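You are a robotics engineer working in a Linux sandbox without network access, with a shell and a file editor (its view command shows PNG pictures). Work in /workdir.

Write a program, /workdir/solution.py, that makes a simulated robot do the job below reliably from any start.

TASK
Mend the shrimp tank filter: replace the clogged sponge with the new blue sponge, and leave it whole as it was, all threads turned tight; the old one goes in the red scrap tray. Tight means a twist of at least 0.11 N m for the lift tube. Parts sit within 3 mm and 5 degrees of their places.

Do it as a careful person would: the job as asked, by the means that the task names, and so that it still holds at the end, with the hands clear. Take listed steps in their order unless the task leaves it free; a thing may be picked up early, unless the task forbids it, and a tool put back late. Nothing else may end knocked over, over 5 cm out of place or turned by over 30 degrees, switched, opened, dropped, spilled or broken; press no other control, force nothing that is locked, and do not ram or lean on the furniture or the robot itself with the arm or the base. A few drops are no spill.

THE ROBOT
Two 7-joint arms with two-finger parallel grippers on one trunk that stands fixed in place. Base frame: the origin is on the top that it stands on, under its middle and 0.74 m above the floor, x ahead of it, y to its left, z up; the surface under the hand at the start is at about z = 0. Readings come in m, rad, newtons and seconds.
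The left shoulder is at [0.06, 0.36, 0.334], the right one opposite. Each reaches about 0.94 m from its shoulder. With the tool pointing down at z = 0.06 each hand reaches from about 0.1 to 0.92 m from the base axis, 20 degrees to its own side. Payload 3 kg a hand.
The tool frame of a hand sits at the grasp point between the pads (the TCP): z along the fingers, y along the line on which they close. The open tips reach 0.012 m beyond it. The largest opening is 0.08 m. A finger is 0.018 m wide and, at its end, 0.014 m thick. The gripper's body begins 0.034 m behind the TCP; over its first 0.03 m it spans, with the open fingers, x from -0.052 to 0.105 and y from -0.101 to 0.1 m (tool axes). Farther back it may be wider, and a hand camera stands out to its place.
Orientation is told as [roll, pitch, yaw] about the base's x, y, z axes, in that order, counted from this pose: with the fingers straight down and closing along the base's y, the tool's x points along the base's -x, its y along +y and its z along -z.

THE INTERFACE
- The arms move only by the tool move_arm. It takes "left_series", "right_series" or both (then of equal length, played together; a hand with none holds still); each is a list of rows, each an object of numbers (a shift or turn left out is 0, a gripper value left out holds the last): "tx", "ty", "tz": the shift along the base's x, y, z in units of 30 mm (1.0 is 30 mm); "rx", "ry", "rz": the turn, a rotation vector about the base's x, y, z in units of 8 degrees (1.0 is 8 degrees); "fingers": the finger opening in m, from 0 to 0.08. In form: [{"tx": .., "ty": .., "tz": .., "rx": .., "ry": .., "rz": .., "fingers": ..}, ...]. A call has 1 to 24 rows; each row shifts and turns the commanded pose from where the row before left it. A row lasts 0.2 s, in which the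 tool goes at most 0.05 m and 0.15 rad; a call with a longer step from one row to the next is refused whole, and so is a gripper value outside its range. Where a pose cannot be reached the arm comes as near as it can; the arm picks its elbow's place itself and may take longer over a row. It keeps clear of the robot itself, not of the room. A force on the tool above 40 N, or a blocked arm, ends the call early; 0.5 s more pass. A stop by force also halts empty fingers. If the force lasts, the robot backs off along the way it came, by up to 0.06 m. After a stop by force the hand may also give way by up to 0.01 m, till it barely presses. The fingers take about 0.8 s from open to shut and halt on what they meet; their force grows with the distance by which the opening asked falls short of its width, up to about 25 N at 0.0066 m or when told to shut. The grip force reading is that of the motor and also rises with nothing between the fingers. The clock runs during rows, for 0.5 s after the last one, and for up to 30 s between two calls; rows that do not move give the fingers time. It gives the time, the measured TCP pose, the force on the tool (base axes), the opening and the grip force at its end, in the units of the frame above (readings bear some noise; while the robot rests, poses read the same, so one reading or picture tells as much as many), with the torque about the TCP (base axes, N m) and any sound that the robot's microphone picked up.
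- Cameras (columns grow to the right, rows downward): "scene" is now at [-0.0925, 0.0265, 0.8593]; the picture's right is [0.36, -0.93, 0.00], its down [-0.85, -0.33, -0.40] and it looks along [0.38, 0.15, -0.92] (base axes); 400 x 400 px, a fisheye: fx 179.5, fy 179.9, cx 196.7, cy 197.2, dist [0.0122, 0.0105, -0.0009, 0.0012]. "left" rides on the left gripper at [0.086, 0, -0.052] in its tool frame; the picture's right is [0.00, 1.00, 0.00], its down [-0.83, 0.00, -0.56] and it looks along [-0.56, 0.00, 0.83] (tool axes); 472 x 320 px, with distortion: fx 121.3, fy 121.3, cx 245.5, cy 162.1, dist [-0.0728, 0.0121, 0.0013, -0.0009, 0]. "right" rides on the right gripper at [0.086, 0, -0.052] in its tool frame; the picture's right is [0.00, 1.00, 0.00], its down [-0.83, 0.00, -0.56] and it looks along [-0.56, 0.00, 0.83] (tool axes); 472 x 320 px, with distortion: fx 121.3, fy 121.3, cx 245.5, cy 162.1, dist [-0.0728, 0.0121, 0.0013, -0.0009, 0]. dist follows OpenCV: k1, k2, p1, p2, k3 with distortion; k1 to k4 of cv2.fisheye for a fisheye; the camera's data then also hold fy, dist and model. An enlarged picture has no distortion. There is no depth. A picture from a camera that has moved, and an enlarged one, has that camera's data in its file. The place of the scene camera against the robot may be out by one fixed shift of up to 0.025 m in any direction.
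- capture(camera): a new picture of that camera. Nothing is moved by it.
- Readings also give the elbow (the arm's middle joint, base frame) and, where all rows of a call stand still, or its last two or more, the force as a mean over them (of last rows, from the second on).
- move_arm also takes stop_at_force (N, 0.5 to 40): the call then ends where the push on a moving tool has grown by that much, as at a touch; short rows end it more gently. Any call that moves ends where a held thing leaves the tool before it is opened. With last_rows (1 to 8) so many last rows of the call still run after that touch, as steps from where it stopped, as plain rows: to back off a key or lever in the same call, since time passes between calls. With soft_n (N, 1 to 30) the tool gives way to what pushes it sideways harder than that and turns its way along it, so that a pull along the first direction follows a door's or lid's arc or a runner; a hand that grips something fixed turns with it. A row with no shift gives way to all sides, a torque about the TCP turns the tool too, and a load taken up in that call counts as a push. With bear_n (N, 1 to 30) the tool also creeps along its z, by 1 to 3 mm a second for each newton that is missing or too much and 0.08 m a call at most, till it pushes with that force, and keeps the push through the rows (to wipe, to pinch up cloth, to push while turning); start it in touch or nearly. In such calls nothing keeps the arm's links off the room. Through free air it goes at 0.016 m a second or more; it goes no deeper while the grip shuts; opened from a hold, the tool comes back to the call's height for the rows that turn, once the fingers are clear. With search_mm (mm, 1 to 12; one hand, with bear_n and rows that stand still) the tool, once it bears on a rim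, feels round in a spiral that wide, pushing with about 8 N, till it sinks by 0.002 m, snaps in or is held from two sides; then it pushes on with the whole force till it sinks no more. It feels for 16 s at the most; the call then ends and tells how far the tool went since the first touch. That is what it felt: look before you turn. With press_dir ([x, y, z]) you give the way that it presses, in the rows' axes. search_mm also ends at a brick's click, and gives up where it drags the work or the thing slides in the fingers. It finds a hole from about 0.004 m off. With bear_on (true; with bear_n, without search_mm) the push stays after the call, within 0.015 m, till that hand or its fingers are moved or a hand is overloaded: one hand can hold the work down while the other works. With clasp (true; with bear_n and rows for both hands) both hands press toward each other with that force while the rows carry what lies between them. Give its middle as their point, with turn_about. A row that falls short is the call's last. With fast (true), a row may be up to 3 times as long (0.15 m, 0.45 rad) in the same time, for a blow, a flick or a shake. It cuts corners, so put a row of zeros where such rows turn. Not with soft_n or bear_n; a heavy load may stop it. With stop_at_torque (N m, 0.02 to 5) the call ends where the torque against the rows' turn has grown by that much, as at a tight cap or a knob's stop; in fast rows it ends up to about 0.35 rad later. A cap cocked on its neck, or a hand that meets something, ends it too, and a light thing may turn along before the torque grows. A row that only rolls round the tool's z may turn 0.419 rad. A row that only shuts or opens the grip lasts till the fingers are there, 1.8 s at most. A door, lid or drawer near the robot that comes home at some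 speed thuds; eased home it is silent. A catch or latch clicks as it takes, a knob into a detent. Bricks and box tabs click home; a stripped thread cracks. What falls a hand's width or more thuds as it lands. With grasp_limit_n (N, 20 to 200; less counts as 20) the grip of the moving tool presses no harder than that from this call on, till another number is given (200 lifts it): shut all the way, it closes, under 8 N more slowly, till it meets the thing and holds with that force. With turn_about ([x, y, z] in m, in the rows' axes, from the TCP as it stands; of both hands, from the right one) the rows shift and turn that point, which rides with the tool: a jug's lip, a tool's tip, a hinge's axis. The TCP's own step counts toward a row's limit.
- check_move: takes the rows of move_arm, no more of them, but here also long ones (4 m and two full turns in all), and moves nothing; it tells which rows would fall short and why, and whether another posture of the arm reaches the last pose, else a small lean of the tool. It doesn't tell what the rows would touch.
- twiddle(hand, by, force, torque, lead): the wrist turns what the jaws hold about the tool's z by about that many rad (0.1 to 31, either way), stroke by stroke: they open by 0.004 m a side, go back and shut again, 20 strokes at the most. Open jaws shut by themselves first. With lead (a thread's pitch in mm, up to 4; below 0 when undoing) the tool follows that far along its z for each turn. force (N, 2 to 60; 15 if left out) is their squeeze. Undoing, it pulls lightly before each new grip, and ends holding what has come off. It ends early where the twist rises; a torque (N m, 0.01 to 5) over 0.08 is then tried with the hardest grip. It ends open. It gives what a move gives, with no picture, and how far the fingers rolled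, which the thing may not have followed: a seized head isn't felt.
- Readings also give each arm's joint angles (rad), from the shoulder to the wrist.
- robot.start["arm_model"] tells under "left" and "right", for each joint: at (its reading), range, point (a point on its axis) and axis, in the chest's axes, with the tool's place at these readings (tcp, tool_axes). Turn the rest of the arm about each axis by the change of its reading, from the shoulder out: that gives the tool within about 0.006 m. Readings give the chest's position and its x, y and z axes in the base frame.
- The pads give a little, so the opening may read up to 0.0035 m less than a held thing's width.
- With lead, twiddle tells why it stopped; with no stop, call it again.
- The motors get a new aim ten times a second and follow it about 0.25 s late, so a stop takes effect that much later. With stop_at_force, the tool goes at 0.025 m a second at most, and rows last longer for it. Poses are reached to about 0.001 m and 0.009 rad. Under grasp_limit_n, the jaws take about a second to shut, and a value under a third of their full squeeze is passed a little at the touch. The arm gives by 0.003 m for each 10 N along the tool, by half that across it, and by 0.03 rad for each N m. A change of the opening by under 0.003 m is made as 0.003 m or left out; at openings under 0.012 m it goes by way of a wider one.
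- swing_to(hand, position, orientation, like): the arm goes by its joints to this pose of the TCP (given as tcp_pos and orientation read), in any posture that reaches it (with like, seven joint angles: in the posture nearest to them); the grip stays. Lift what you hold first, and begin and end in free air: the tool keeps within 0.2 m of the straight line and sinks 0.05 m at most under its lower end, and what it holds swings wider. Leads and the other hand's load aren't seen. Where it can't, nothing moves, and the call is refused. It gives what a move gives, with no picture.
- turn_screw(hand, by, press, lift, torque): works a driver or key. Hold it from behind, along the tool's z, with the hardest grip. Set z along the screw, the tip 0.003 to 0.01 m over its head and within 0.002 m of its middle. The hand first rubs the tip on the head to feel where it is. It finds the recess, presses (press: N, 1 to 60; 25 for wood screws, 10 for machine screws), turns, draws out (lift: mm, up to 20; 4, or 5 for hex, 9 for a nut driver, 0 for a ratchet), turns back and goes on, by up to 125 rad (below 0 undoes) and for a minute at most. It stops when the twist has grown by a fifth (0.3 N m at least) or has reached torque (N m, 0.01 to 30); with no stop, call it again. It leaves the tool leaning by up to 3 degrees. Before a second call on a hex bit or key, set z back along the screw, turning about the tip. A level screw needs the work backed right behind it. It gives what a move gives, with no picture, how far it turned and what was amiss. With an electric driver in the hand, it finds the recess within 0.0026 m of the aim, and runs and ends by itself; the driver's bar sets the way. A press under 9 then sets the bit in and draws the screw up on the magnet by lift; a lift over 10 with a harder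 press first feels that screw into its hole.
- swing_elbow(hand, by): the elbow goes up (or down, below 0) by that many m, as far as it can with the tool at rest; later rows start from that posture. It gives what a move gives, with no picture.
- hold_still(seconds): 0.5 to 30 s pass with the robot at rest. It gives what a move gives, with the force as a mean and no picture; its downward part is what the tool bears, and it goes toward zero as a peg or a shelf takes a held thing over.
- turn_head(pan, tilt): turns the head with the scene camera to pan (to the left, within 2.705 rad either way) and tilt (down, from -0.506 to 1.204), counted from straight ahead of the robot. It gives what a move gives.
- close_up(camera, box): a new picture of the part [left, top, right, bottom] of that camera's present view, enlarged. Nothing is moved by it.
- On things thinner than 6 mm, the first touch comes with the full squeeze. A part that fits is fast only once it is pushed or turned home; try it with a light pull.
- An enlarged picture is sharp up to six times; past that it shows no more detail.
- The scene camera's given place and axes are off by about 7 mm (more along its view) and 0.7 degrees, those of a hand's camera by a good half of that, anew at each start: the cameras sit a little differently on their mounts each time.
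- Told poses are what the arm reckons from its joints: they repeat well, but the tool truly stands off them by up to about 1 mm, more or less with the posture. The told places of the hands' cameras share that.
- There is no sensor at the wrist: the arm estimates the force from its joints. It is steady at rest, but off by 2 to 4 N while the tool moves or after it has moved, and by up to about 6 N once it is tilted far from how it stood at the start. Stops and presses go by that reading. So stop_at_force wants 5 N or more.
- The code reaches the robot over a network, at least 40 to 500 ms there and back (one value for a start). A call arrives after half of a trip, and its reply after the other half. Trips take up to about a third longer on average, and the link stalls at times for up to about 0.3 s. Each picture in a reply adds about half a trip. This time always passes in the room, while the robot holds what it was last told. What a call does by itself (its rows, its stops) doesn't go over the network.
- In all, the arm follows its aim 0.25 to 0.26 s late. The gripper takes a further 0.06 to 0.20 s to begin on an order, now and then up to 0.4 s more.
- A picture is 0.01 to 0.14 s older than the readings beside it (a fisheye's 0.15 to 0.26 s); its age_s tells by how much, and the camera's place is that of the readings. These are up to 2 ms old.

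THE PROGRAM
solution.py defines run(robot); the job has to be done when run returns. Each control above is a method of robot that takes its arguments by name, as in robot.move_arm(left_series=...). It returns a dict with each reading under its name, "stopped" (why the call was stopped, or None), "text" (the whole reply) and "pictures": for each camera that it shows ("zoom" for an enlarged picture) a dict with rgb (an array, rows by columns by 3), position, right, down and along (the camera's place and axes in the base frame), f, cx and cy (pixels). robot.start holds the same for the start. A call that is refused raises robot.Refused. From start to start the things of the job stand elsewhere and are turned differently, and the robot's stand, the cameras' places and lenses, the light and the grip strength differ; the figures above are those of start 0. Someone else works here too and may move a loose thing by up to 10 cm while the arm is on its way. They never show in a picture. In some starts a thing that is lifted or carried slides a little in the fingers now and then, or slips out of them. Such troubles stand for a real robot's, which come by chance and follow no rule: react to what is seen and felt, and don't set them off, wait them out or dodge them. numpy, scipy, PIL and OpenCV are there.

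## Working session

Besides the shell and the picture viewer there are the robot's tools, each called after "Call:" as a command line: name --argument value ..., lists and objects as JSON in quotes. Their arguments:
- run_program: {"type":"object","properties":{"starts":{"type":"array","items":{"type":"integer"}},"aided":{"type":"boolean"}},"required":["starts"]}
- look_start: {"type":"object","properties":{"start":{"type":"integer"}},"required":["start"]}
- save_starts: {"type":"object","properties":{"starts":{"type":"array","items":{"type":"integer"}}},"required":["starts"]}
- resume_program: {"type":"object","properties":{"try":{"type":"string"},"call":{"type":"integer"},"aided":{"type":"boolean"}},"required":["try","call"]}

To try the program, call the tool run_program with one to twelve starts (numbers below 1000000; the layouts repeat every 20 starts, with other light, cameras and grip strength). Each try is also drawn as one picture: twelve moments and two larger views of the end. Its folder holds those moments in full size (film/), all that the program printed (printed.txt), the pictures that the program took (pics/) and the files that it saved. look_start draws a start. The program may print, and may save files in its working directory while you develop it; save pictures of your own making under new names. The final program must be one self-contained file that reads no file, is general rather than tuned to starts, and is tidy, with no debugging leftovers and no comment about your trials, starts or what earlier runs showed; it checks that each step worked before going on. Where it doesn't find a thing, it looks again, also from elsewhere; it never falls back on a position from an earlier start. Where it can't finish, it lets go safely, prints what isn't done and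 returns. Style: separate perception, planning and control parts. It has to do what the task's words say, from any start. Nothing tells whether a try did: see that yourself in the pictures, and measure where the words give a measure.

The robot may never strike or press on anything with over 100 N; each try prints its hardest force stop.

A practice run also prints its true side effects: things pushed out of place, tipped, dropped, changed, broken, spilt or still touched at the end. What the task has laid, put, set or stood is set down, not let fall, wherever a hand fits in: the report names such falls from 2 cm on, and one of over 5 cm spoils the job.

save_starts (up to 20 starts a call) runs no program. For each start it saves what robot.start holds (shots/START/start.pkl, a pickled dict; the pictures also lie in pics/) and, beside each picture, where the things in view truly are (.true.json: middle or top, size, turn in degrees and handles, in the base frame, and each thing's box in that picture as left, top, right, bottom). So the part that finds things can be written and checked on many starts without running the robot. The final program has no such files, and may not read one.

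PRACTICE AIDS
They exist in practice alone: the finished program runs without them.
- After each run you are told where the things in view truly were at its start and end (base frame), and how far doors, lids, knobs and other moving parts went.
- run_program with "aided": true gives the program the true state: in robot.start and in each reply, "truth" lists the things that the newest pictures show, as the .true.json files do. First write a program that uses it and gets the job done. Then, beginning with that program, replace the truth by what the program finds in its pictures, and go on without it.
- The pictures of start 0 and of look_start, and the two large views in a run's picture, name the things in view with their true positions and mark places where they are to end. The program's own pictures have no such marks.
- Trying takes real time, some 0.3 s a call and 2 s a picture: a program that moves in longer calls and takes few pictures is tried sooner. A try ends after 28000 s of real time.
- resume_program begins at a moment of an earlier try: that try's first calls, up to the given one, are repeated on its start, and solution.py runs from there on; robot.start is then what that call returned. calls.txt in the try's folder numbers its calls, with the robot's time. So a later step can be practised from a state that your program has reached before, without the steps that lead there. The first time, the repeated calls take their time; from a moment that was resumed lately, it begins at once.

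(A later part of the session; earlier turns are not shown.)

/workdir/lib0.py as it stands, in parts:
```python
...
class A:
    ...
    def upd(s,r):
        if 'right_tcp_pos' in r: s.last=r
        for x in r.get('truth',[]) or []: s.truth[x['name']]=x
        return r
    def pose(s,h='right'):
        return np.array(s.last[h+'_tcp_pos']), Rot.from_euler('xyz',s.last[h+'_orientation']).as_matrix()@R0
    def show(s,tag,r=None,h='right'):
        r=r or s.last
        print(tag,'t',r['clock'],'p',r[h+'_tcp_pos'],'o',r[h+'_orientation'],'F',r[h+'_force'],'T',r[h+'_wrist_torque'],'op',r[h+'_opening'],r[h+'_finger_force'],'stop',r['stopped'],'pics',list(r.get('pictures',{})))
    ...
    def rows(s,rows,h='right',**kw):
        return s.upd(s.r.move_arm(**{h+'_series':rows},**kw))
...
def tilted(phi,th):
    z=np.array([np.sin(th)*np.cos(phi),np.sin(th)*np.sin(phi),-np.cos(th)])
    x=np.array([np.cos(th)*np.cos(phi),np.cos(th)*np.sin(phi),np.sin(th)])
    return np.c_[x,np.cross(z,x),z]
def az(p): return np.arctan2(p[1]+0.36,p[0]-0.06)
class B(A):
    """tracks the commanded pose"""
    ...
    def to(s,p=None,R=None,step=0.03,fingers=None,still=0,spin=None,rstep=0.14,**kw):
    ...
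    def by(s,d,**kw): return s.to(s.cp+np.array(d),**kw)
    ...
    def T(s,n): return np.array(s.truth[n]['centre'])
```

View /workdir/v/a.png

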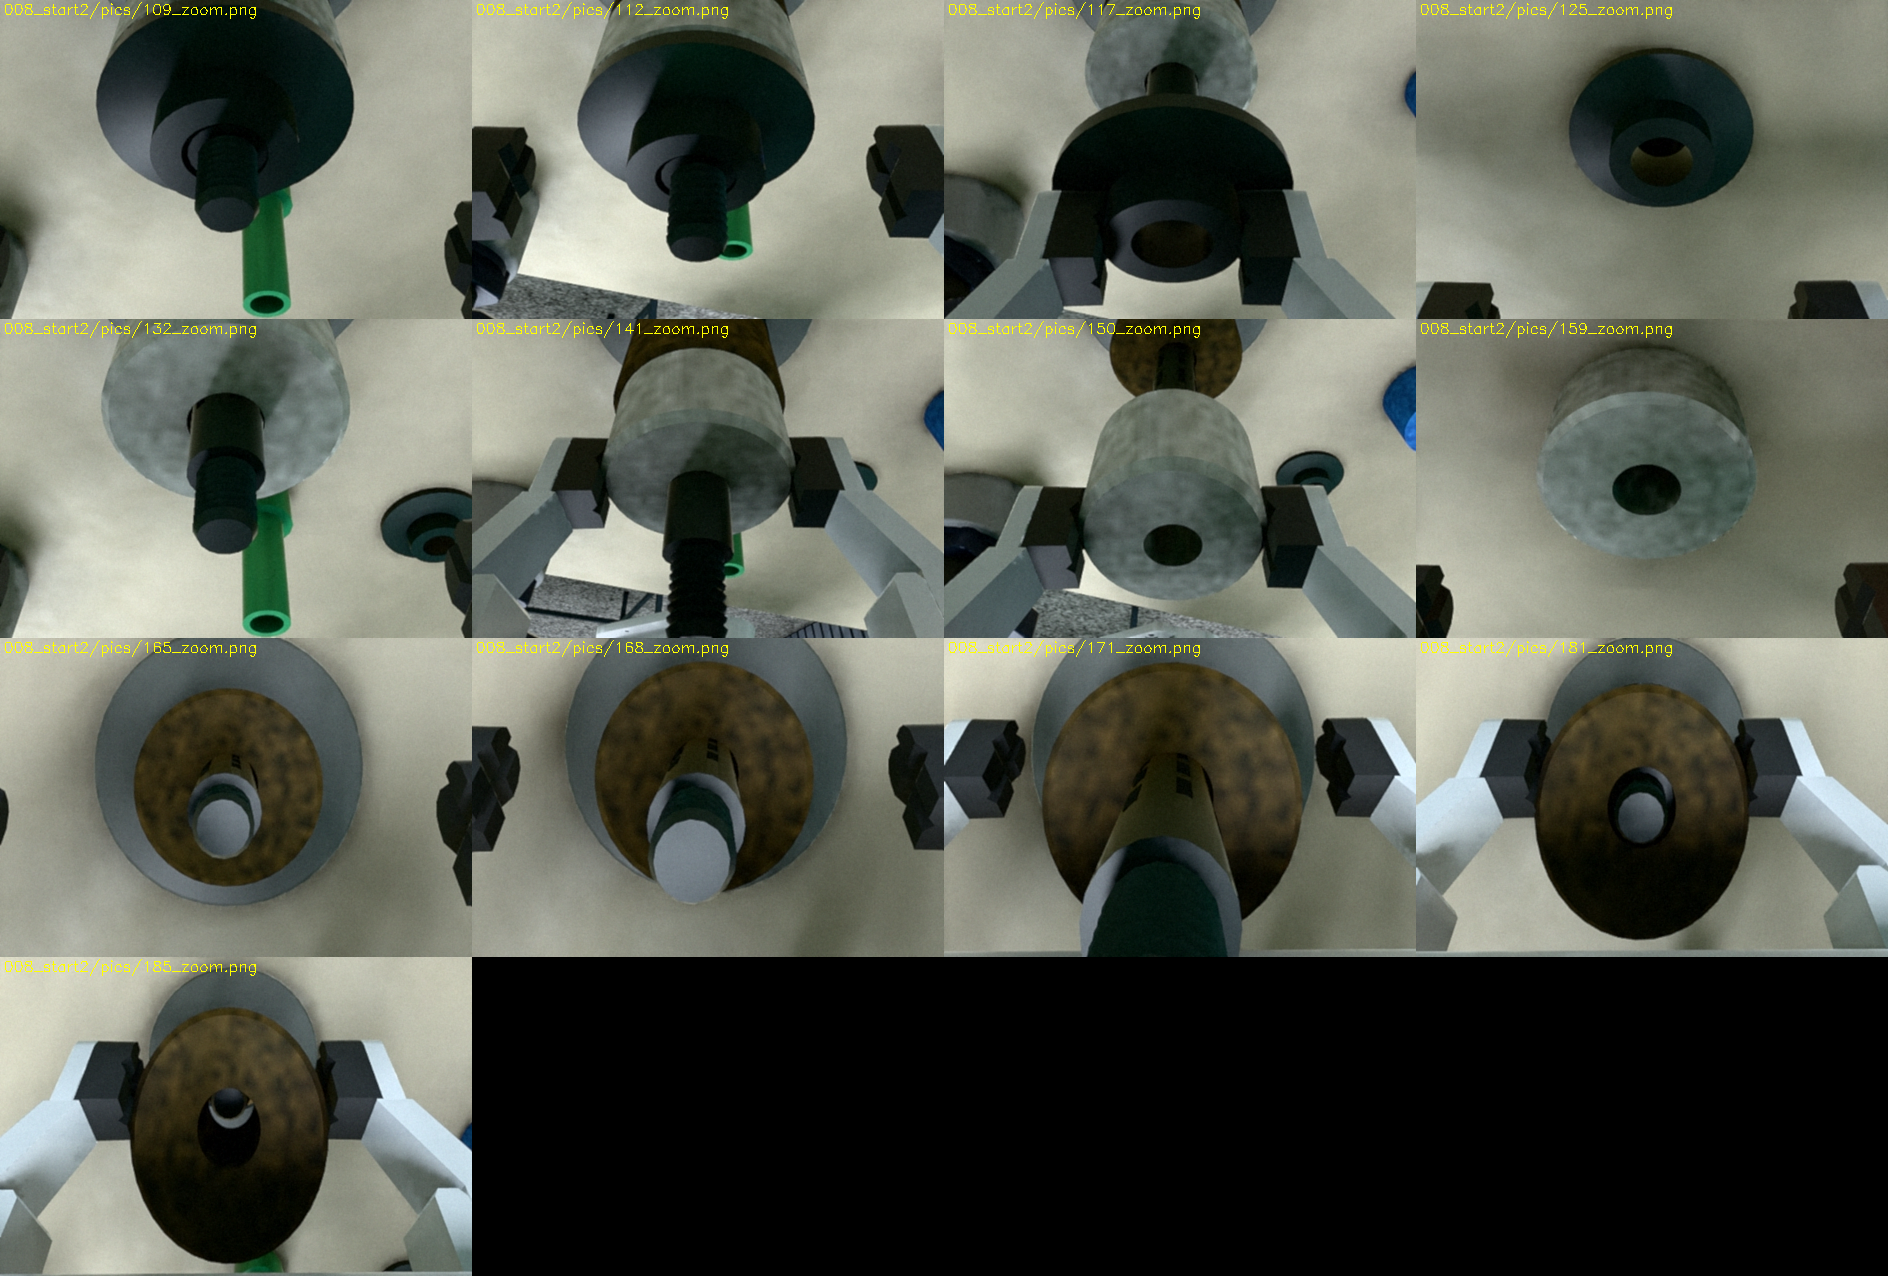

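```bash
cd /workdir; ls runs/008_start2/film; cat > kin.py <<'E'
import pickle,numpy as np
from scipy.spatial.transform import Rotation as Rot
S=pickle.load(open('/workdir/shots/0/start.pkl','rb'))
def fk(q,h='right',S=S):
    m=S['arm_model'][h]; R=np.eye(3); t=np.zeros(3); pts=[];axs=[]
    for i in range(7):
        p=np.array(m['point'][i]); a=np.array(m['axis'][i]); a/=np.linalg.norm(a)
        pts.append(R@p+t); axs.append(R@a)
        Q=Rot.from_rotvec(a*(q[i]-m['at'][i])).as_matrix()
        t=t+R@(p-Q@p); R=R@Q
    c=np.array(S['chest position'])
    return R@np.array(m['tcp'])+t+c, R@np.array(m['tool_axes']).T, np.array(pts)+c, np.array(axs)
if __name__=='__main__':
    np.set_printoptions(precision=3,suppress=True)
    for q in ([2.857,-1.386,-1.951,2.428,-2.592,0.836,-1.751],[2.759,-0.991,-1.669,2.494,-2.19,0.663,-1.728],[0.335,0.222,0.904,2.264,-0.258,0.761,-2.96]):
        p,R,P,A=fk(q); print(p);print(P)
E
python3 kin.py
```

```text
00_0s.png
01_19s.png
02_41s.png
03_69s.png
04_89s.png
05_110s.png
06_130s.png
07_138s.png
08_157s.png
09_180s.png
10_204s.png
11_218s.png
[0.235 0.141 0.069]
[[ 0.06  -0.36   0.334]
 [ 0.06  -0.36   0.334]
 [ 0.358 -0.447  0.392]
 [ 0.385 -0.375  0.362]
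 [ 0.264 -0.036  0.204]
 [ 0.264 -0.036  0.204]
 [ 0.212  0.074  0.14 ]]
[0.236 0.141 0.199]
[[ 0.06  -0.36   0.334]
 [ 0.06  -0.36   0.334]
 [ 0.305 -0.459  0.507]
 [ 0.34  -0.384  0.5  ]
 [ 0.266 -0.035  0.335]
 [ 0.266 -0.035  0.335]
 [ 0.213  0.074  0.27 ]]
[0.236 0.14  0.199]
[[ 0.06  -0.36   0.334]
 [ 0.06  -0.36   0.334]
 [ 0.126 -0.337  0.642]
 [ 0.151 -0.26   0.631]
 [ 0.222  0.055  0.406]
 [ 0.222  0.055  0.406]
 [ 0.236  0.141  0.299]]
```

View /workdir/runs/008_start2/film.png

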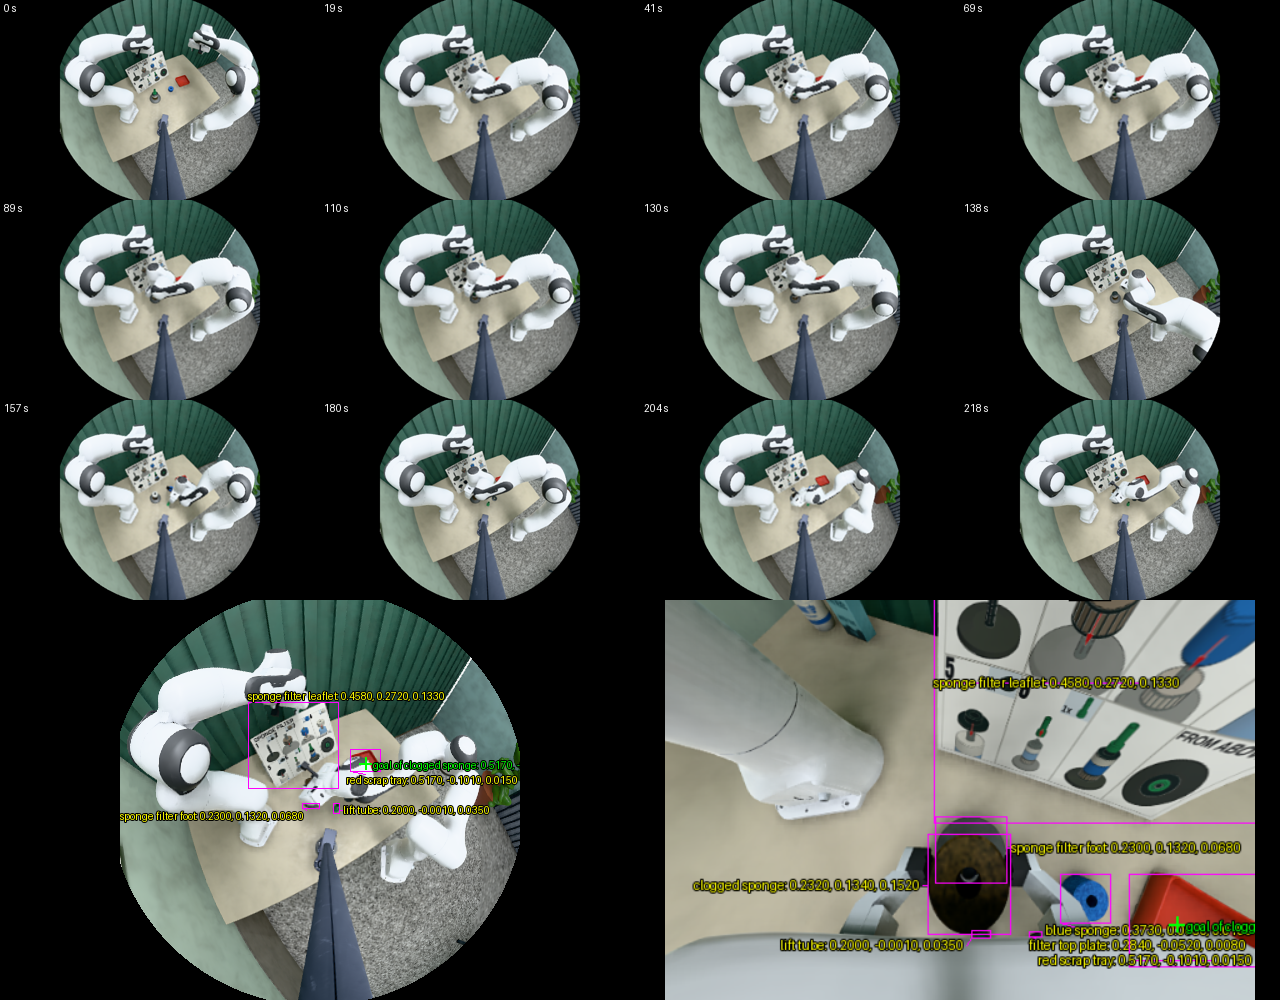

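```bash
cd /workdir
cat > ik_study.py <<'E'
import numpy as np,json
from kin import *
from lib0 import tilted,az
lim=np.array(S['arm_model']['right']['range'])
def ik(p,R,q,it=60):
    q=np.array(q,float); mid=lim.mean(1); half=(lim[:,1]-lim[:,0])/2
    for k in range(it):
        pp,RR,P,A=fk(q)
        e=np.r_[p-pp,Rot.from_matrix(R@RR.T).as_rotvec()*0.3]
        J=np.r_[np.cross(A,pp-P).T,A.T*0.3]
        Ji=J.T@np.linalg.inv(J@J.T+1e-4*np.eye(6))
        g=-((q-mid)/half)**3/half
        dq=Ji@e+(np.eye(7)-Ji@J)@g*(0.5 if k<it-8 else 0)
        q=np.clip(q+dq*min(1,0.4/np.abs(dq).max()),lim[:,0],lim[:,1])
    pp,RR,P,A=fk(q)
    e=np.r_[p-pp,Rot.from_matrix(R@RR.T).as_rotvec()*0.3]
    J=np.r_[np.cross(A,pp-P).T,A.T*0.3]
    return q,np.linalg.norm(e),np.minimum(q-lim[:,0],lim[:,1]-q).min(),np.linalg.svd(J)[1][-1],P
np.set_printoptions(precision=2,suppress=True,linewidth=200)
for p in ([0.125,0.144,0.07],[0.25,0.334,0.07],[0.371,0.3,0.07],[0.18,-0.03,0.03],[0.6,-0.06,0.035],[0.616,0.135,0.035]):
    p=np.array(p); b=az(p); print(p,np.degrees(b))
    for d in (-90,-60,-30,0,30,60,90,120):
        best=None
        for q7 in (-2.5,1.5):
          for q1 in (0,-0.8,0.8):
            r=ik(p,tilted(b+np.radians(d),np.pi/4),[b+q1,0.5,-q1,2,0,1,q7])
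            if r[1]<1e-3 and (best is None or r[2]>best[2]): best=r
        if best: print('  ',d,best[0],'margin %.2f sv %.3f'%best[2:4],'elbow',best[4][3],'wrist',best[4][4])
        else: print('  ',d,'none')
E
python3 ik_study.py
```

```text
[0.12 0.14 0.07] 82.65122777807272
   -90 [ 1.03  0.61  0.65  2.15 -1.27  1.24 -0.46] margin 0.89 sv 0.146 elbow [ 0.14 -0.13  0.55] wrist [0.03 0.12 0.27]
   -60 [ 1.46  0.41  0.12  2.34 -1.56  0.76 -0.57] margin 0.69 sv 0.117 elbow [ 0.07 -0.16  0.59] wrist [0.06 0.06 0.27]
   -30 [ 1.16  0.39  0.3   2.4  -2.23  0.58 -0.52] margin 0.63 sv 0.097 elbow [ 0.11 -0.17  0.6 ] wrist [0.1  0.04 0.27]
   0 none
   30 [1.24 0.38 0.17 2.37 2.25 0.45 0.38] margin 0.62 sv 0.083 elbow [ 0.11 -0.17  0.6 ] wrist [0.13 0.05 0.27]
   60 [1.13 0.41 0.18 2.34 1.49 0.65 0.58] margin 0.69 sv 0.105 elbow [ 0.13 -0.17  0.59] wrist [0.17 0.05 0.27]
   90 [1.2  0.49 0.05 2.18 0.98 0.95 0.58] margin 0.86 sv 0.140 elbow [ 0.14 -0.15  0.57] wrist [0.21 0.08 0.27]
   120 [1.24 0.61 0.01 1.95 0.6  1.23 0.47] margin 1.09 sv 0.137 elbow [ 0.14 -0.13  0.55] wrist [0.22 0.14 0.27]
[0.25 0.33 0.07] 74.68901024735422
   -90 [ 1.47  1.    0.    1.27 -0.85  1.2  -0.95] margin 0.73 sv 0.092 elbow [ 0.09 -0.05  0.44] wrist [0.13 0.29 0.25]
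   -60 [ 1.47  0.83 -0.07  1.62 -1.16  0.72 -1.05] margin 0.90 sv 0.111 elbow [ 0.1  -0.07  0.49] wrist [0.16 0.23 0.25]
   -30 [ 1.24  0.78  0.06  1.7  -1.74  0.39 -1.04] margin 0.95 sv 0.074 elbow [ 0.15 -0.09  0.5 ] wrist [0.22 0.2  0.25]
   0 [ 1.67  0.88 -0.31  1.57  2.35  0.08  1.07] margin 0.51 sv 0.050 elbow [ 0.06 -0.07  0.47] wrist [0.15 0.24 0.25]
   30 [1.17 0.79 0.18 1.69 1.64 0.27 1.02] margin 0.85 sv 0.061 elbow [ 0.16 -0.09  0.5 ] wrist [0.21 0.21 0.25]
   60 [1.15 0.83 0.06 1.61 1.18 0.73 1.05] margin 0.90 sv 0.112 elbow [ 0.17 -0.09  0.49] wrist [0.28 0.2  0.25]
   90 [1.08 1.   0.08 1.28 0.78 1.17 0.97] margin 0.73 sv 0.092 elbow [ 0.2  -0.08  0.44] wrist [0.34 0.23 0.25]
   120 none
[0.37 0.3  0.07] 64.76961822629835
   -90 [ 1.31  1.03 -0.01  1.21 -0.83  1.21 -0.97] margin 0.69 sv 0.086 elbow [ 0.14 -0.06  0.42] wrist [0.24 0.28 0.25]
   -60 [ 1.23  0.85  0.01  1.57 -1.2   0.77 -1.06] margin 0.88 sv 0.113 elbow [ 0.16 -0.08  0.48] wrist [0.26 0.21 0.25]
   -30 [ 1.12  0.8  -0.    1.66 -1.68  0.35 -1.08] margin 0.92 sv 0.071 elbow [ 0.19 -0.1   0.49] wrist [0.32 0.17 0.25]
   0 [ 1.47  0.9  -0.28  1.52  2.29  0.06  1.12] margin 0.57 sv 0.046 elbow [ 0.11 -0.07  0.47] wrist [0.25 0.23 0.24]
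   30 [1.05 0.81 0.12 1.66 1.63 0.3  1.07] margin 0.87 sv 0.064 elbow [ 0.19 -0.11  0.49] wrist [0.3  0.18 0.25]
   60 [1.02 0.85 0.01 1.57 1.19 0.76 1.06] margin 0.88 sv 0.112 elbow [ 0.21 -0.11  0.48] wrist [0.37 0.16 0.25]
   90 [0.94 1.03 0.04 1.21 0.8  1.2  0.98] margin 0.69 sv 0.085 elbow [ 0.24 -0.11  0.42] wrist [0.44 0.19 0.25]
   120 none
[ 0.18 -0.03  0.03] 70.01689347810003
   -90 [ 0.71  0.5   0.73  2.57 -1.36  1.14 -0.15] margin 0.47 sv 0.135 elbow [ 0.18 -0.18  0.58] wrist [ 0.1  -0.01  0.24]
   -60 [ 1.43  0.31  0.01  2.71 -1.76  0.76 -0.17] margin 0.33 sv 0.110 elbow [ 0.08 -0.19  0.61] wrist [ 0.1  -0.06  0.24]
   -30 none
   0 none
   30 [ 0.6   0.32  0.43  2.77  2.45  0.63 -0.07] margin 0.27 sv 0.097 elbow [ 0.18 -0.24  0.61] wrist [ 0.2  -0.11  0.24]
   60 [0.09 0.49 0.85 2.69 1.64 0.41 0.11] margin 0.34 sv 0.071 elbow [ 0.25 -0.28  0.59] wrist [ 0.23 -0.1   0.24]
   90 [ 1.11  0.37 -0.13  2.59  1.19  0.89  0.22] margin 0.45 sv 0.132 elbow [ 0.16 -0.19  0.6 ] wrist [ 0.25 -0.08  0.24]
   120 [ 1.17  0.44 -0.16  2.44  0.75  1.02  0.18] margin 0.60 sv 0.154 elbow [ 0.15 -0.17  0.59] wrist [ 0.27 -0.03  0.24]
[ 0.6  -0.06  0.04] 29.054604099077146
   -90 [ 0.71  0.79 -0.03  1.75 -0.92  1.02 -0.72] margin 0.94 sv 0.127 elbow [ 0.28 -0.18  0.5 ] wrist [ 0.5  -0.    0.23]
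   -60 [ 0.78  0.7  -0.18  1.96 -1.35  0.63 -0.75] margin 1.03 sv 0.105 elbow [ 0.26 -0.18  0.52] wrist [ 0.48 -0.06  0.23]
   -30 [ 1.39  1.03 -0.8   2.22  0.02 -0.37 -2.08] margin 0.20 sv 0.122 elbow [ 0.17 -0.07  0.45] wrist [ 0.42 -0.13  0.15]
   0 [ 1.22  0.83 -0.64  1.98  2.68  0.36  0.93] margin 0.18 sv 0.089 elbow [ 0.2  -0.12  0.5 ] wrist [ 0.47 -0.05  0.22]
   30 [0.34 0.67 0.17 1.98 2.09 0.35 0.53] margin 0.77 sv 0.072 elbow [ 0.3  -0.26  0.53] wrist [ 0.51 -0.12  0.23]
   60 [0.38 0.69 0.01 1.96 1.43 0.71 0.73] margin 1.04 sv 0.113 elbow [ 0.3  -0.26  0.53] wrist [ 0.54 -0.16  0.23]
   90 [0.24 0.79 0.1  1.75 0.87 0.99 0.74] margin 0.93 sv 0.126 elbow [ 0.33 -0.28  0.5 ] wrist [ 0.6  -0.18  0.23]
   120 [0.31 0.95 0.03 1.42 0.56 1.37 0.59] margin 0.78 sv 0.100 elbow [ 0.35 -0.26  0.45] wrist [ 0.66 -0.15  0.23]
[0.62 0.14 0.04] 41.678281680955116
   -90 [ 0.93  1.17 -0.06  1.04 -0.78  1.22 -1.  ] margin 0.55 sv 0.069 elbow [ 0.26 -0.1   0.38] wrist [0.49 0.17 0.21]
   -60 [ 0.91  0.97 -0.11  1.46 -1.1   0.71 -1.09] margin 0.76 sv 0.105 elbow [ 0.26 -0.12  0.44] wrist [0.48 0.1  0.21]
   -30 [ 0.8   0.92 -0.12  1.55 -1.63  0.29 -1.06] margin 0.80 sv 0.064 elbow [ 0.28 -0.15  0.46] wrist [0.52 0.04 0.21]
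   0 [ 1.06  1.02 -0.28  1.41  2.29  0.06  1.15] margin 0.57 sv 0.045 elbow [ 0.23 -0.1   0.43] wrist [0.47 0.11 0.21]
   30 [0.68 0.92 0.08 1.55 1.65 0.31 1.06] margin 0.81 sv 0.066 elbow [ 0.29 -0.17  0.46] wrist [0.51 0.05 0.21]
   60 [ 0.64  0.97 -0.02  1.45  1.22  0.77  1.06] margin 0.76 sv 0.108 elbow [ 0.31 -0.18  0.44] wrist [0.56 0.01 0.21]
   90 [0.55 1.17 0.02 1.04 0.81 1.23 1.  ] margin 0.55 sv 0.069 elbow [ 0.33 -0.19  0.38] wrist [0.64 0.   0.22]
   120 none
```

```bash
cd /workdir
cat lib0.py > solution.py; cat >> solution.py <<'E'
def run(robot):
    a=B(robot)
    F=a.T('sponge filter foot')[:2]
    # park left
    p0,_=a.pose('left'); s=np.array([0.06,0.36]); r0=np.linalg.norm(p0[:2]-s); a0=np.arctan2(*(p0[:2]-s)[::-1])
    a1=np.radians(120); n=24; rows=[]; prev=p0
    for k in range(1,n+1):
        u=k/n; an=a0+(a1-a0)*u; r=r0+(0.48-r0)*u
        p=np.array([*(s+r*np.array([np.cos(an),np.sin(an)])),p0[2]+(0.47-p0[2])*min(1,3*u)])
        d=(p-prev)/0.03; prev=p
        rows.append(dict(tx=d[0],ty=d[1],tz=d[2],rz=np.degrees(a1-a0)/n/8))
    r=robot.check_move(left_series=rows); print(r['text']); print({k:v for k,v in r.items() if k!='text'})
    r=robot.check_move(right_series=[{'tx':30.}]); print(r['text']); print({k:v for k,v in r.items() if k!='text'})
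    try:
        a.rows(rows,h='left'); a.show('left',h='left'); print(a.last['left_joint angles'])
    except robot.Refused as e: print(e)
    a.upd(robot.turn_head(pan=0.35,tilt=1.1))
    robot.capture(camera='scene')
    robot.close_up(camera='scene',box=[110,100,290,280])
    b=az(F)
    def err(tag):
        p,R=a.pose(); print(tag,'dp',np.round((p-a.cp)*1000,1),'dR',np.round(Rot.from_matrix(R@a.cR.T).as_rotvec()*1000,0),a.last['right_joint angles'],a.last['stopped'])
    def view(half,Q):
        c=a.upd(robot.capture(camera='right'))['pictures']['right']
        v=np.array(Q)-c['position']; x,y=v@c['right']/(v@c['along']),v@c['down']/(v@c['along'])
        r2=x*x+y*y; k=1+c['dist'][0]*r2+c['dist'][1]*r2*r2
        u,w=c['cx']+c['f']*x*k,c['cy']+c['f']*y*k
        robot.close_up(camera='right',box=[int(u-half*1.475),int(w-half),int(u+half*1.475),int(w+half)])
    a.to([*F,0.36],tilted(b+np.pi,0)); err('high'); robot.capture(camera='right')
    for rel in (180,90,180,270,360):
        a.to([*F,0.225],tilted(b+np.radians(rel),0)); err('rel %d'%rel)
        if rel!=180 or a.last['clock']>14: view(50,[*F,0.13])
    for rel in (270,180):
        psi=b+np.radians(rel)
        a.to([*(F-0.086*np.array([np.cos(psi),np.sin(psi)])),0.225],tilted(psi,0)); err('nadir %d'%rel); view(36,[*F,0.13])
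    a.to([*F,0.24],tilted(b+np.radians(90),0)); err('v')
    a.to([*F,0.23],tilted(b+np.radians(80),np.pi/4)); err('tilt'); view(36,[*F,0.13])
    for k in range(8):
        p,R=a.pose(); e=np.array([*F,0.23])-p
        a.by(e); p,R=a.pose(); print('corr',np.round(e*1000,1),'->',np.round((p-[*F,0.23])*1000,1)); 
    a.rows([{}]*3); p,R=a.pose(); print('still',np.round((p-[*F,0.23])*1000,1))
E
```

```text
(no output)
```

Call:
run_program --starts '[13,11,15,0]' --aided true

```text
start 13: the program ran to its end; ended at 42 s after 40 calls; force stops 1, the hardest at 68 N; side effects: none; picture: runs/009_start13/film.png
truly, at the start (base frame, m): sponge filter foot middle [0.125, 0.144, 0.068], turned -25.0 degrees; filter stone basket middle [0.125, 0.144, 0.032], turned -25.0 degrees; blue sponge middle [0.179, -0.027, 0.018], turned -87.0 degrees; filter top plate middle [0.125, 0.144, 0.114], turned -25.0 degrees; lift tube middle [0.125, 0.144, 0.157], turned -25.0 degrees; clogged sponge middle [0.125, 0.144, 0.062], turned -25.0 degrees; filter scrap top [0.41, 0.026, 0.004], turned 141.0 degrees; sponge filter leaflet middle [0.404, 0.312, 0.133], turned -46.0 degrees; red scrap tray middle [0.41, 0.026, 0.015], turned 141.0 degrees; water test box middle [0.142, 0.721, 0.05], turned -50.0 degrees
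truly, at the end (base frame, m): sponge filter foot middle [0.125, 0.144, 0.068], turned -25.0 degrees; filter stone basket middle [0.125, 0.144, 0.032], turned -25.0 degrees; blue sponge middle [0.179, -0.027, 0.018], turned -87.0 degrees; white sponge middle [0.125, 0.144, 0.093], turned -25.0 degrees; filter top plate middle [0.125, 0.144, 0.114], turned -25.0 degrees; lift tube middle [0.125, 0.144, 0.157], turned -25.0 degrees; clogged sponge middle [0.125, 0.144, 0.062], turned -25.0 degrees; filter scrap top [0.41, 0.026, 0.004], turned 141.0 degrees; sponge filter leaflet middle [0.404, 0.312, 0.133], turned -46.0 degrees; red scrap tray middle [0.41, 0.026, 0.015], turned 141.0 degrees; water test box middle [0.142, 0.721, 0.05], turned -50.0 degrees
gged sponge', 'centre': [0.125, 0.144, 0.062], 'size': [0.056, 0.056, 0.036], 'yaw': -25.0, 'tilt': 0, 'foot_top_z': [0.044, 0.08]}, {'name': 'filter scrap', 'top': [0.41, 0.026, 0.004], 'size': [0.132, 0.112], 'yaw': 141.0}, {'name': 'sponge filter leaflet', 'centre': [0.404, 0.312, 0.133], 'size': [0.42, 0.193, 0.265], 'yaw': -46.0, 'tilt': 0, 'foot_top_z': [0.0, 0.265]}, {'name': 'red scrap tray', 'centre': [0.41, 0.026, 0.015], 'size': [0.14, 0.12, 0.03], 'yaw': 141.0, 'tilt': 0, 'foot_top_z': [0.0, 0.03]}, {'name': 'water test box', 'centre': [0.142, 0.721, 0.05], 'size': [0.07, 0.035, 0.1], 'yaw': -50.0, 'tilt': 0, 'foot_top_z': [0.0, 0.1]}], 'pictures': {}}
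left t 3.1 p [0.2876, 0.6326, 0.4662] o [0.019, 0.009, 0.581] F [1.9, -3.3, 0.5] T [0.12, -0.01, -0.02] op 0.08 0.1 stop stopped in row 10 (left hand): the force on the tool passed its limit at 68 N (the readings are from after the stop); the commanded pose is now the measured one pics []
[-0.318, -0.71, -0.391, 2.321, -0.271, 1.503, -0.019]
high dp [-1.3  0.1  0.3] dR [ 0.  0. -3.] [0.963, -0.155, 0.461, 2.154, 0.075, 1.129, -0.054] None
rel 180 dp [-1.2  0.8  0.3] dR [ 0.  2. -5.] [0.953, 0.035, 0.492, 2.332, -0.021, 0.782, 0.021] None
rel 90 dp [-0.8  0.4  0.3] dR [2.000e+00 1.000e+00 1.041e+03] [0.958, 0.033, 0.487, 2.334, -0.021, 0.778, 0.546] None
rel 180 dp [-1.2  0.1  1.1] dR [  -0.    6. 1042.] [0.911, 0.033, 0.532, 2.33, -0.019, 0.787, -1.028] None
rel 270 dp [-0.9  0.1  1. ] dR [  -4.    3. -301.] [0.904, 0.035, 0.539, 2.33, -0.021, 0.787, -1.253] None
rel 360 dp [-1.   0.1  1. ] dR [-6.000e+00 -1.000e+00 -1.873e+03] [0.906, 0.035, 0.539, 2.33, -0.021, 0.787, -1.253] None
nadir 270 dp [-0.3 -0.2  0.9] dR [-1.000e+00 -3.000e+00 -1.877e+03] [0.389, 0.141, 1.229, 2.304, -0.188, 0.801, 0.611] None
nadir 180 dp [-84.  -64.2   0.5] dR [   4.    4. -519.] [0.445, 0.176, 1.15, 2.274, -0.22, 0.803, 0.82] None
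v dp [-76.2  -7.4 -10.2] dR [  5.   1. 532.] [-0.037, 0.173, 1.634, 2.367, -0.239, 0.796, 1.363] None
tilt dp [-76.2  -7.3  -0.2] dR [  47. -800.  670.] [-0.035, 0.173, 1.634, 2.367, -0.239, 0.796, 1.361] None
corr [76.2  7.3  0.2] -> [-76.2  -7.4  -0.2]
corr [76.2  7.4  0.2] -> [-76.2  -7.4  -0.2]
corr [76.2  7.4  0.2] -> [-76.2  -7.4  -0.2]
corr [76.2  7.4  0.2] -> [-76.2  -7.4  -0.2]
corr [76.2  7.4  0.2] -> [-76.2  -7.4  -0.2]
corr [76.2  7.4  0.2] -> [-76.2  -7.4  -0.2]
corr [76.2  7.4  0.2] -> [-76.2  -7.4  -0.2]
corr [76.2  7.4  0.2] -> [-76.2  -7.4  -0.2]
still [-76.2  -7.3  -0.2]

start 11: the program ran to its end; ended at 46 s after 40 calls; force stops 1, the hardest at 42 N; side effects: none; picture: runs/009_start11/film.png
truly, at the start (base frame, m): sponge filter foot middle [0.251, 0.334, 0.068], turned -82.0 degrees; filter stone basket middle [0.251, 0.334, 0.032], turned -82.0 degrees; blue sponge middle [0.413, 0.115, 0.018], turned -44.0 degrees; white sponge middle [0.251, 0.334, 0.093], turned -82.0 degrees; filter top plate middle [0.251, 0.334, 0.114], turned -82.0 degrees; lift tube middle [0.251, 0.334, 0.157], turned -82.0 degrees; clogged sponge middle [0.251, 0.334, 0.062], turned -82.0 degrees; filter scrap top [0.392, -0.063, 0.004], turned 8.0 degrees; sponge filter leaflet middle [0.466, 0.429, 0.133], turned -49.0 degrees; red scrap tray middle [0.392, -0.063, 0.015], turned 8.0 degrees
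truly, at the end (base frame, m): sponge filter foot middle [0.251, 0.334, 0.068], turned -82.0 degrees; filter stone basket middle [0.251, 0.334, 0.032], turned -82.0 degrees; blue sponge middle [0.413, 0.115, 0.018], turned -44.0 degrees; white sponge middle [0.251, 0.334, 0.093], turned -82.0 degrees; filter top plate middle [0.251, 0.334, 0.114], turned -82.0 degrees; lift tube middle [0.251, 0.334, 0.157], turned -82.0 degrees; clogged sponge middle [0.251, 0.334, 0.062], turned -82.0 degrees; filter scrap top [0.392, -0.063, 0.004], turned 8.0 degrees; sponge filter leaflet middle [0.466, 0.429, 0.133], turned -49.0 degrees
oot_top_z': [0.106, 0.122]}, {'name': 'lift tube', 'centre': [0.251, 0.334, 0.157], 'size': [0.032, 0.032, 0.07], 'yaw': -82.0, 'tilt': 0, 'foot_top_z': [0.122, 0.192]}, {'name': 'clogged sponge', 'centre': [0.251, 0.334, 0.062], 'size': [0.056, 0.056, 0.036], 'yaw': -82.0, 'tilt': 0, 'foot_top_z': [0.044, 0.08]}, {'name': 'filter scrap', 'top': [0.392, -0.063, 0.004], 'size': [0.132, 0.112], 'yaw': 8.0}, {'name': 'sponge filter leaflet', 'centre': [0.466, 0.429, 0.133], 'size': [0.42, 0.193, 0.265], 'yaw': -49.0, 'tilt': 0, 'foot_top_z': [0.0, 0.265]}, {'name': 'red scrap tray', 'centre': [0.392, -0.063, 0.015], 'size': [0.14, 0.12, 0.03], 'yaw': 8.0, 'tilt': 0, 'foot_top_z': [0.0, 0.03]}], 'pictures': {}}
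left t 6.2 p [-0.1429, 0.7916, 0.4702] o [-0.007, 0.0, 1.709] F [3.0, -0.3, -0.7] T [-0.09, 0.28, 0.22] op 0.08 0.1 stop stopped in row 24 (left hand): the force on the tool passed its limit at 42 N (the readings are from after the stop); the commanded pose is now the measured one pics []
[-1.056, -0.407, -0.792, 1.995, -0.281, 1.443, -0.061]
high dp [ 26.3 -20.4  -4.1] dR [  -3.    1. -117.] [0.991, 0.543, 0.374, 1.274, -0.194, 1.363, 0.173] None
rel 180 dp [ 26.6 -20.5 131.1] dR [  -1.    3. -120.] [0.991, 0.541, 0.374, 1.276, -0.192, 1.361, 0.173] None
rel 90 dp [ 26.5 -19.7 131.8] dR [   3.   -1. -120.] [1.148, 0.518, 0.154, 1.281, -0.079, 1.346, 1.689] None
rel 180 dp [ 26.3 -20.3 131.2] dR [   3.    2. -117.] [0.983, 0.541, 0.384, 1.281, -0.195, 1.354, 0.173] None
rel 270 dp [ 26.3 -20.2 131.2] dR [    0.     5. -1691.] [0.983, 0.541, 0.384, 1.281, -0.195, 1.354, 0.176] None
rel 360 dp [ 26.3 -20.2 131.2] dR [   5.   -5. 3021.] [0.983, 0.541, 0.384, 1.281, -0.195, 1.354, 0.176] None
nadir 270 dp [ 79.3 -34.9 132.2] dR [    3.     7. -2257.] [1.075, 0.524, 0.312, 1.292, -0.157, 1.344, 0.766] None
nadir 180 dp [-26.2 -95.1 131.9] dR [   5.    3. -682.] [1.075, 0.525, 0.314, 1.292, -0.157, 1.346, 0.764] None
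v dp [ -3.4 -12.2 116.9] dR [  5.  -1. 889.] [1.075, 0.525, 0.314, 1.292, -0.157, 1.346, 0.764] None
tilt dp [ -3.8 -11.8 116.8] dR [ 570. -268.  626.] [0.726, 0.548, 0.52, 1.463, 0.565, 1.208, 0.52] None
corr [   3.8   11.8 -116.8] -> [0.3 0.4 0.2]
corr [-0.3 -0.4 -0.2] -> [0.4 0.2 0.1]
corr [-0.4 -0.2 -0.1] -> [0.4 0.2 0. ]
corr [-0.4 -0.2  0. ] -> [-0.3 -0.8 -0.5]
corr [0.3 0.8 0.5] -> [-0.7  0.  -0.3]
corr [0.7 0.  0.3] -> [ 0.6  0.3 -0.4]
corr [-0.6 -0.3  0.4] -> [0.8 0.1 0.6]
corr [-0.8 -0.1 -0.6] -> [-1.4 -0.2  0.1]
still [-1.2 -0.3  0.1]

start 15: the program ran to its end; ended at 45 s after 40 calls; force stops 1, the hardest at 46 N; side effects: none; picture: runs/009_start15/film.png
truly, at the start (base frame, m): sponge filter foot middle [0.371, 0.3, 0.068], turned -90.0 degrees; filter stone basket middle [0.371, 0.3, 0.032], turned -90.0 degrees; blue sponge middle [0.233, 0.159, 0.018], turned 28.0 degrees; white sponge middle [0.371, 0.3, 0.093], turned -90.0 degrees; filter top plate middle [0.371, 0.3, 0.114], turned -90.0 degrees; lift tube middle [0.371, 0.3, 0.157], turned -90.0 degrees; clogged sponge middle [0.371, 0.3, 0.062], turned -90.0 degrees; filter scrap top [0.516, 0.166, 0.004], turned -26.0 degrees; sponge filter leaflet middle [0.475, 0.505, 0.133], turned -46.0 degrees; red scrap tray middle [0.516, 0.166, 0.015], turned -26.0 degrees
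truly, at the end (base frame, m): sponge filter foot middle [0.371, 0.3, 0.068], turned -90.0 degrees; filter stone basket middle [0.371, 0.3, 0.032], turned -90.0 degrees; blue sponge middle [0.233, 0.159, 0.018], turned 28.0 degrees; white sponge middle [0.371, 0.3, 0.093], turned -90.0 degrees; filter top plate middle [0.371, 0.3, 0.114], turned -90.0 degrees; lift tube middle [0.371, 0.3, 0.157], turned -90.0 degrees; clogged sponge middle [0.371, 0.3, 0.062], turned -90.0 degrees; filter scrap top [0.516, 0.166, 0.004], turned -26.0 degrees; sponge filter leaflet middle [0.475, 0.505, 0.133], turned -46.0 degrees; red scrap tray middle [0.516, 0.166, 0.015], turned -26.0 degrees
, 'centre': [0.371, 0.3, 0.114], 'size': [0.056, 0.056, 0.016], 'yaw': -90.0, 'tilt': 0, 'foot_top_z': [0.106, 0.122]}, {'name': 'lift tube', 'centre': [0.371, 0.3, 0.157], 'size': [0.032, 0.032, 0.07], 'yaw': -90.0, 'tilt': 0, 'foot_top_z': [0.122, 0.192]}, {'name': 'clogged sponge', 'centre': [0.371, 0.3, 0.062], 'size': [0.056, 0.056, 0.036], 'yaw': -90.0, 'tilt': 0, 'foot_top_z': [0.044, 0.08]}, {'name': 'filter scrap', 'top': [0.516, 0.166, 0.004], 'size': [0.132, 0.112], 'yaw': -26.0}, {'name': 'sponge filter leaflet', 'centre': [0.475, 0.505, 0.133], 'size': [0.42, 0.193, 0.265], 'yaw': -46.0, 'tilt': 0, 'foot_top_z': [0.0, 0.265]}, {'name': 'red scrap tray', 'centre': [0.516, 0.166, 0.015], 'size': [0.14, 0.12, 0.03], 'yaw': -26.0, 'tilt': 0, 'foot_top_z': [0.0, 0.03]}], 'pictures': {}}
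left t 5.5 p [-0.1102, 0.7958, 0.4716] o [0.011, 0.0, 1.482] F [1.0, -1.3, 1.0] T [0.05, 0.37, 0.02] op 0.0801 0.0 stop stopped in row 24 (left hand): the force on the tool passed its limit at 46 N (the readings are from after the stop); the commanded pose is now the measured one pics []
[-1.117, -0.401, -0.681, 2.026, -0.26, 1.435, -0.239]
high dp [0.5 0.4 0. ] dR [-4. -0.  1.] [0.922, 0.644, 0.332, 1.094, -0.201, 1.438, 0.087] None
rel 180 dp [ 0.4  0.5 -0.1] dR [-4.  2. -1.] [0.901, 0.702, 0.316, 1.349, -0.225, 1.129, 0.115] None
rel 90 dp [0.6 0.7 0.4] dR [ 2.  5. -2.] [1.084, 0.675, 0.061, 1.356, -0.037, 1.11, 1.59] None
rel 180 dp [0.4 0.5 0.3] dR [-3. -1.  3.] [0.897, 0.702, 0.321, 1.351, -0.23, 1.127, 0.113] None
rel 270 dp [ 0.2  0.4 -0.1] dR [-1. -2.  5.] [0.723, 0.757, 0.576, 1.344, -0.424, 1.162, -1.363] None
rel 360 dp [ 0.6  0.1 -0.1] dR [ 1. -4.  2.] [0.578, 0.845, 0.812, 1.335, -0.621, 1.216, -2.845] None
nadir 270 dp [ 0.4  1.3 -0.2] dR [-4. -3. -1.] [0.801, 0.808, 0.658, 1.299, -0.497, 1.199, -1.213] None
nadir 180 dp [-20.2  -7.8  -0.5] dR [ -2.  -0. 263.] [1.044, 1.169, 0.354, 0.515, -0.326, 1.487, -0.176] None
v dp [-20.2  -8.1  -0.6] dR [  1.  -3. 257.] [1.018, 0.606, 0.175, 1.445, -0.113, 1.098, 1.396] None
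tilt dp [-21.6  -8.   -0.5] dR [ 155. -108.  188.] [0.595, 0.686, 0.508, 1.548, 0.565, 1.016, 1.031] None
corr [21.6  8.   0.5] -> [ 0.7  0.2 -1.4]
corr [-0.7 -0.2  1.4] -> [0.8 0.1 1. ]
corr [-0.8 -0.1 -1. ] -> [-0.1  0.  -0.2]
corr [0.1 0.  0.2] -> [-0.2  0.  -0.3]
corr [0.2 0.  0.3] -> [-0.2  0.  -0.3]
corr [0.2 0.  0.3] -> [-0.1 -0.3  0.8]
corr [ 0.1  0.3 -0.8] -> [-0.3 -0.2 -0.4]
corr [0.3 0.2 0.4] -> [0.6 0.1 0.5]
still [0.4 0.1 0.5]

start 0: the program ran to its end; ended at 43 s after 40 calls; force stops 1, the hardest at 46 N; side effects: none; picture: runs/009_start0/film.png
truly, at the start (base frame, m): sponge filter foot middle [0.201, 0.237, 0.068], turned 25.0 degrees; filter stone basket middle [0.201, 0.237, 0.032], turned 25.0 degrees; blue sponge middle [0.133, 0.1, 0.018], turned 23.0 degrees; white sponge middle [0.201, 0.237, 0.093], turned 25.0 degrees; filter top plate middle [0.201, 0.237, 0.114], turned 25.0 degrees; lift tube middle [0.201, 0.237, 0.157], turned 25.0 degrees; clogged sponge middle [0.201, 0.237, 0.062], turned 25.0 degrees; filter scrap top [0.315, 0.014, 0.004], turned -9.0 degrees; sponge filter leaflet middle [0.329, 0.453, 0.133], turned -43.0 degrees; red scrap tray middle [0.315, 0.014, 0.015], turned -9.0 degrees
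truly, at the end (base frame, m): sponge filter foot middle [0.201, 0.237, 0.068], turned 25.0 degrees; filter stone basket middle [0.201, 0.237, 0.032], turned 25.0 degrees; blue sponge middle [0.133, 0.1, 0.018], turned 23.0 degrees; white sponge middle [0.201, 0.237, 0.093], turned 25.0 degrees; filter top plate middle [0.201, 0.237, 0.114], turned 25.0 degrees; lift tube middle [0.201, 0.237, 0.157], turned 25.0 degrees; clogged sponge middle [0.201, 0.237, 0.062], turned 25.0 degrees; filter scrap top [0.315, 0.014, 0.004], turned -9.0 degrees; sponge filter leaflet middle [0.329, 0.453, 0.133], turned -43.0 degrees; red scrap tray middle [0.315, 0.014, 0.015], turned -9.0 degrees
, 0.122]}, {'name': 'lift tube', 'centre': [0.201, 0.237, 0.157], 'size': [0.032, 0.032, 0.07], 'yaw': 25.0, 'tilt': 0, 'foot_top_z': [0.122, 0.192]}, {'name': 'clogged sponge', 'centre': [0.201, 0.237, 0.062], 'size': [0.056, 0.056, 0.036], 'yaw': 25.0, 'tilt': 0, 'foot_top_z': [0.044, 0.08]}, {'name': 'filter scrap', 'top': [0.315, 0.014, 0.004], 'size': [0.132, 0.112], 'yaw': -9.0}, {'name': 'sponge filter leaflet', 'centre': [0.329, 0.453, 0.133], 'size': [0.42, 0.193, 0.265], 'yaw': -43.0, 'tilt': 0, 'foot_top_z': [0.0, 0.265]}, {'name': 'red scrap tray', 'centre': [0.315, 0.014, 0.015], 'size': [0.14, 0.12, 0.03], 'yaw': -9.0, 'tilt': 0, 'foot_top_z': [0.0, 0.03]}], 'pictures': {}}
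left t 2.9 p [0.2768, 0.6379, 0.4688] o [0.016, -0.014, 0.62] F [-0.1, 0.7, 2.2] T [-0.06, 0.01, 0.06] op 0.0799 0.0 stop stopped in row 10 (left hand): the force on the tool passed its limit at 46 N (the readings are from after the stop); the commanded pose is now the measured one pics []
[-0.578, -0.688, -0.234, 2.339, -0.162, 1.463, -0.124]
high dp [ 27.  -15.2   3.7] dR [   1.   -4. -140.] [0.942, 0.164, 0.374, 1.789, -0.068, 1.199, 0.136] None
rel 180 dp [ 27.5 -15.4 138.8] dR [   1.   -3. -133.] [0.941, 0.164, 0.374, 1.791, -0.066, 1.197, 0.127] None
rel 90 dp [ 27.9 -15.8 138.5] dR [  -1.   -5. -142.] [1.019, 0.159, 0.29, 1.791, -0.054, 1.199, 1.698] None
rel 180 dp [ 28.1 -15.3 138.8] dR [   4.    2. -138.] [0.908, 0.166, 0.407, 1.792, -0.066, 1.196, 0.131] None
rel 270 dp [ 27.8 -15.4 138.9] dR [   5.    3. -131.] [0.792, 0.173, 0.531, 1.792, -0.091, 1.197, -1.429] None
rel 360 dp [ 28.2 -15.7 138.6] dR [   1.    2. -138.] [0.93, 0.164, 0.382, 1.791, -0.063, 1.199, -3.012] None
nadir 270 dp [111.6 -35.4 138.6] dR [2.000e+00 1.000e+00 1.432e+03] [0.93, 0.164, 0.382, 1.791, -0.063, 1.199, -3.011] None
nadir 180 dp [110.1 -35.1 139. ] dR [   6.   -2. 1426.] [1.082, 0.482, 0.122, 1.318, -0.056, 1.342, -1.562] None
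v dp [111.1 -35.9 137.9] dR [  -4.   -2. 1420.] [1.157, 0.176, -0.009, 1.723, -0.002, 1.243, -0.038] None
tilt dp [110.9 -35.6 137.4] dR [ 922. -401. 1008.] [0.984, 0.276, -0.063, 1.698, 0.778, 1.452, -0.309] None
corr [-110.9   35.6 -137.4] -> [ 1.1 -0.2  0.3]
corr [-1.1  0.2 -0.3] -> [0.  0.3 0.6]
corr [ 0.  -0.3 -0.6] -> [ 0.   0.1 -0.7]
corr [ 0.  -0.1  0.7] -> [0.  0.2 0.2]
corr [ 0.  -0.2 -0.2] -> [0.  0.2 0.1]
corr [ 0.  -0.2 -0.1] -> [-0.7 -0.8 -0.1]
corr [0.7 0.8 0.1] -> [0.1 0.6 0. ]
corr [-0.1 -0.6  0. ] -> [ 0.6 -0.4 -0.1]
still [ 0.6 -0.4 -0.1]
```

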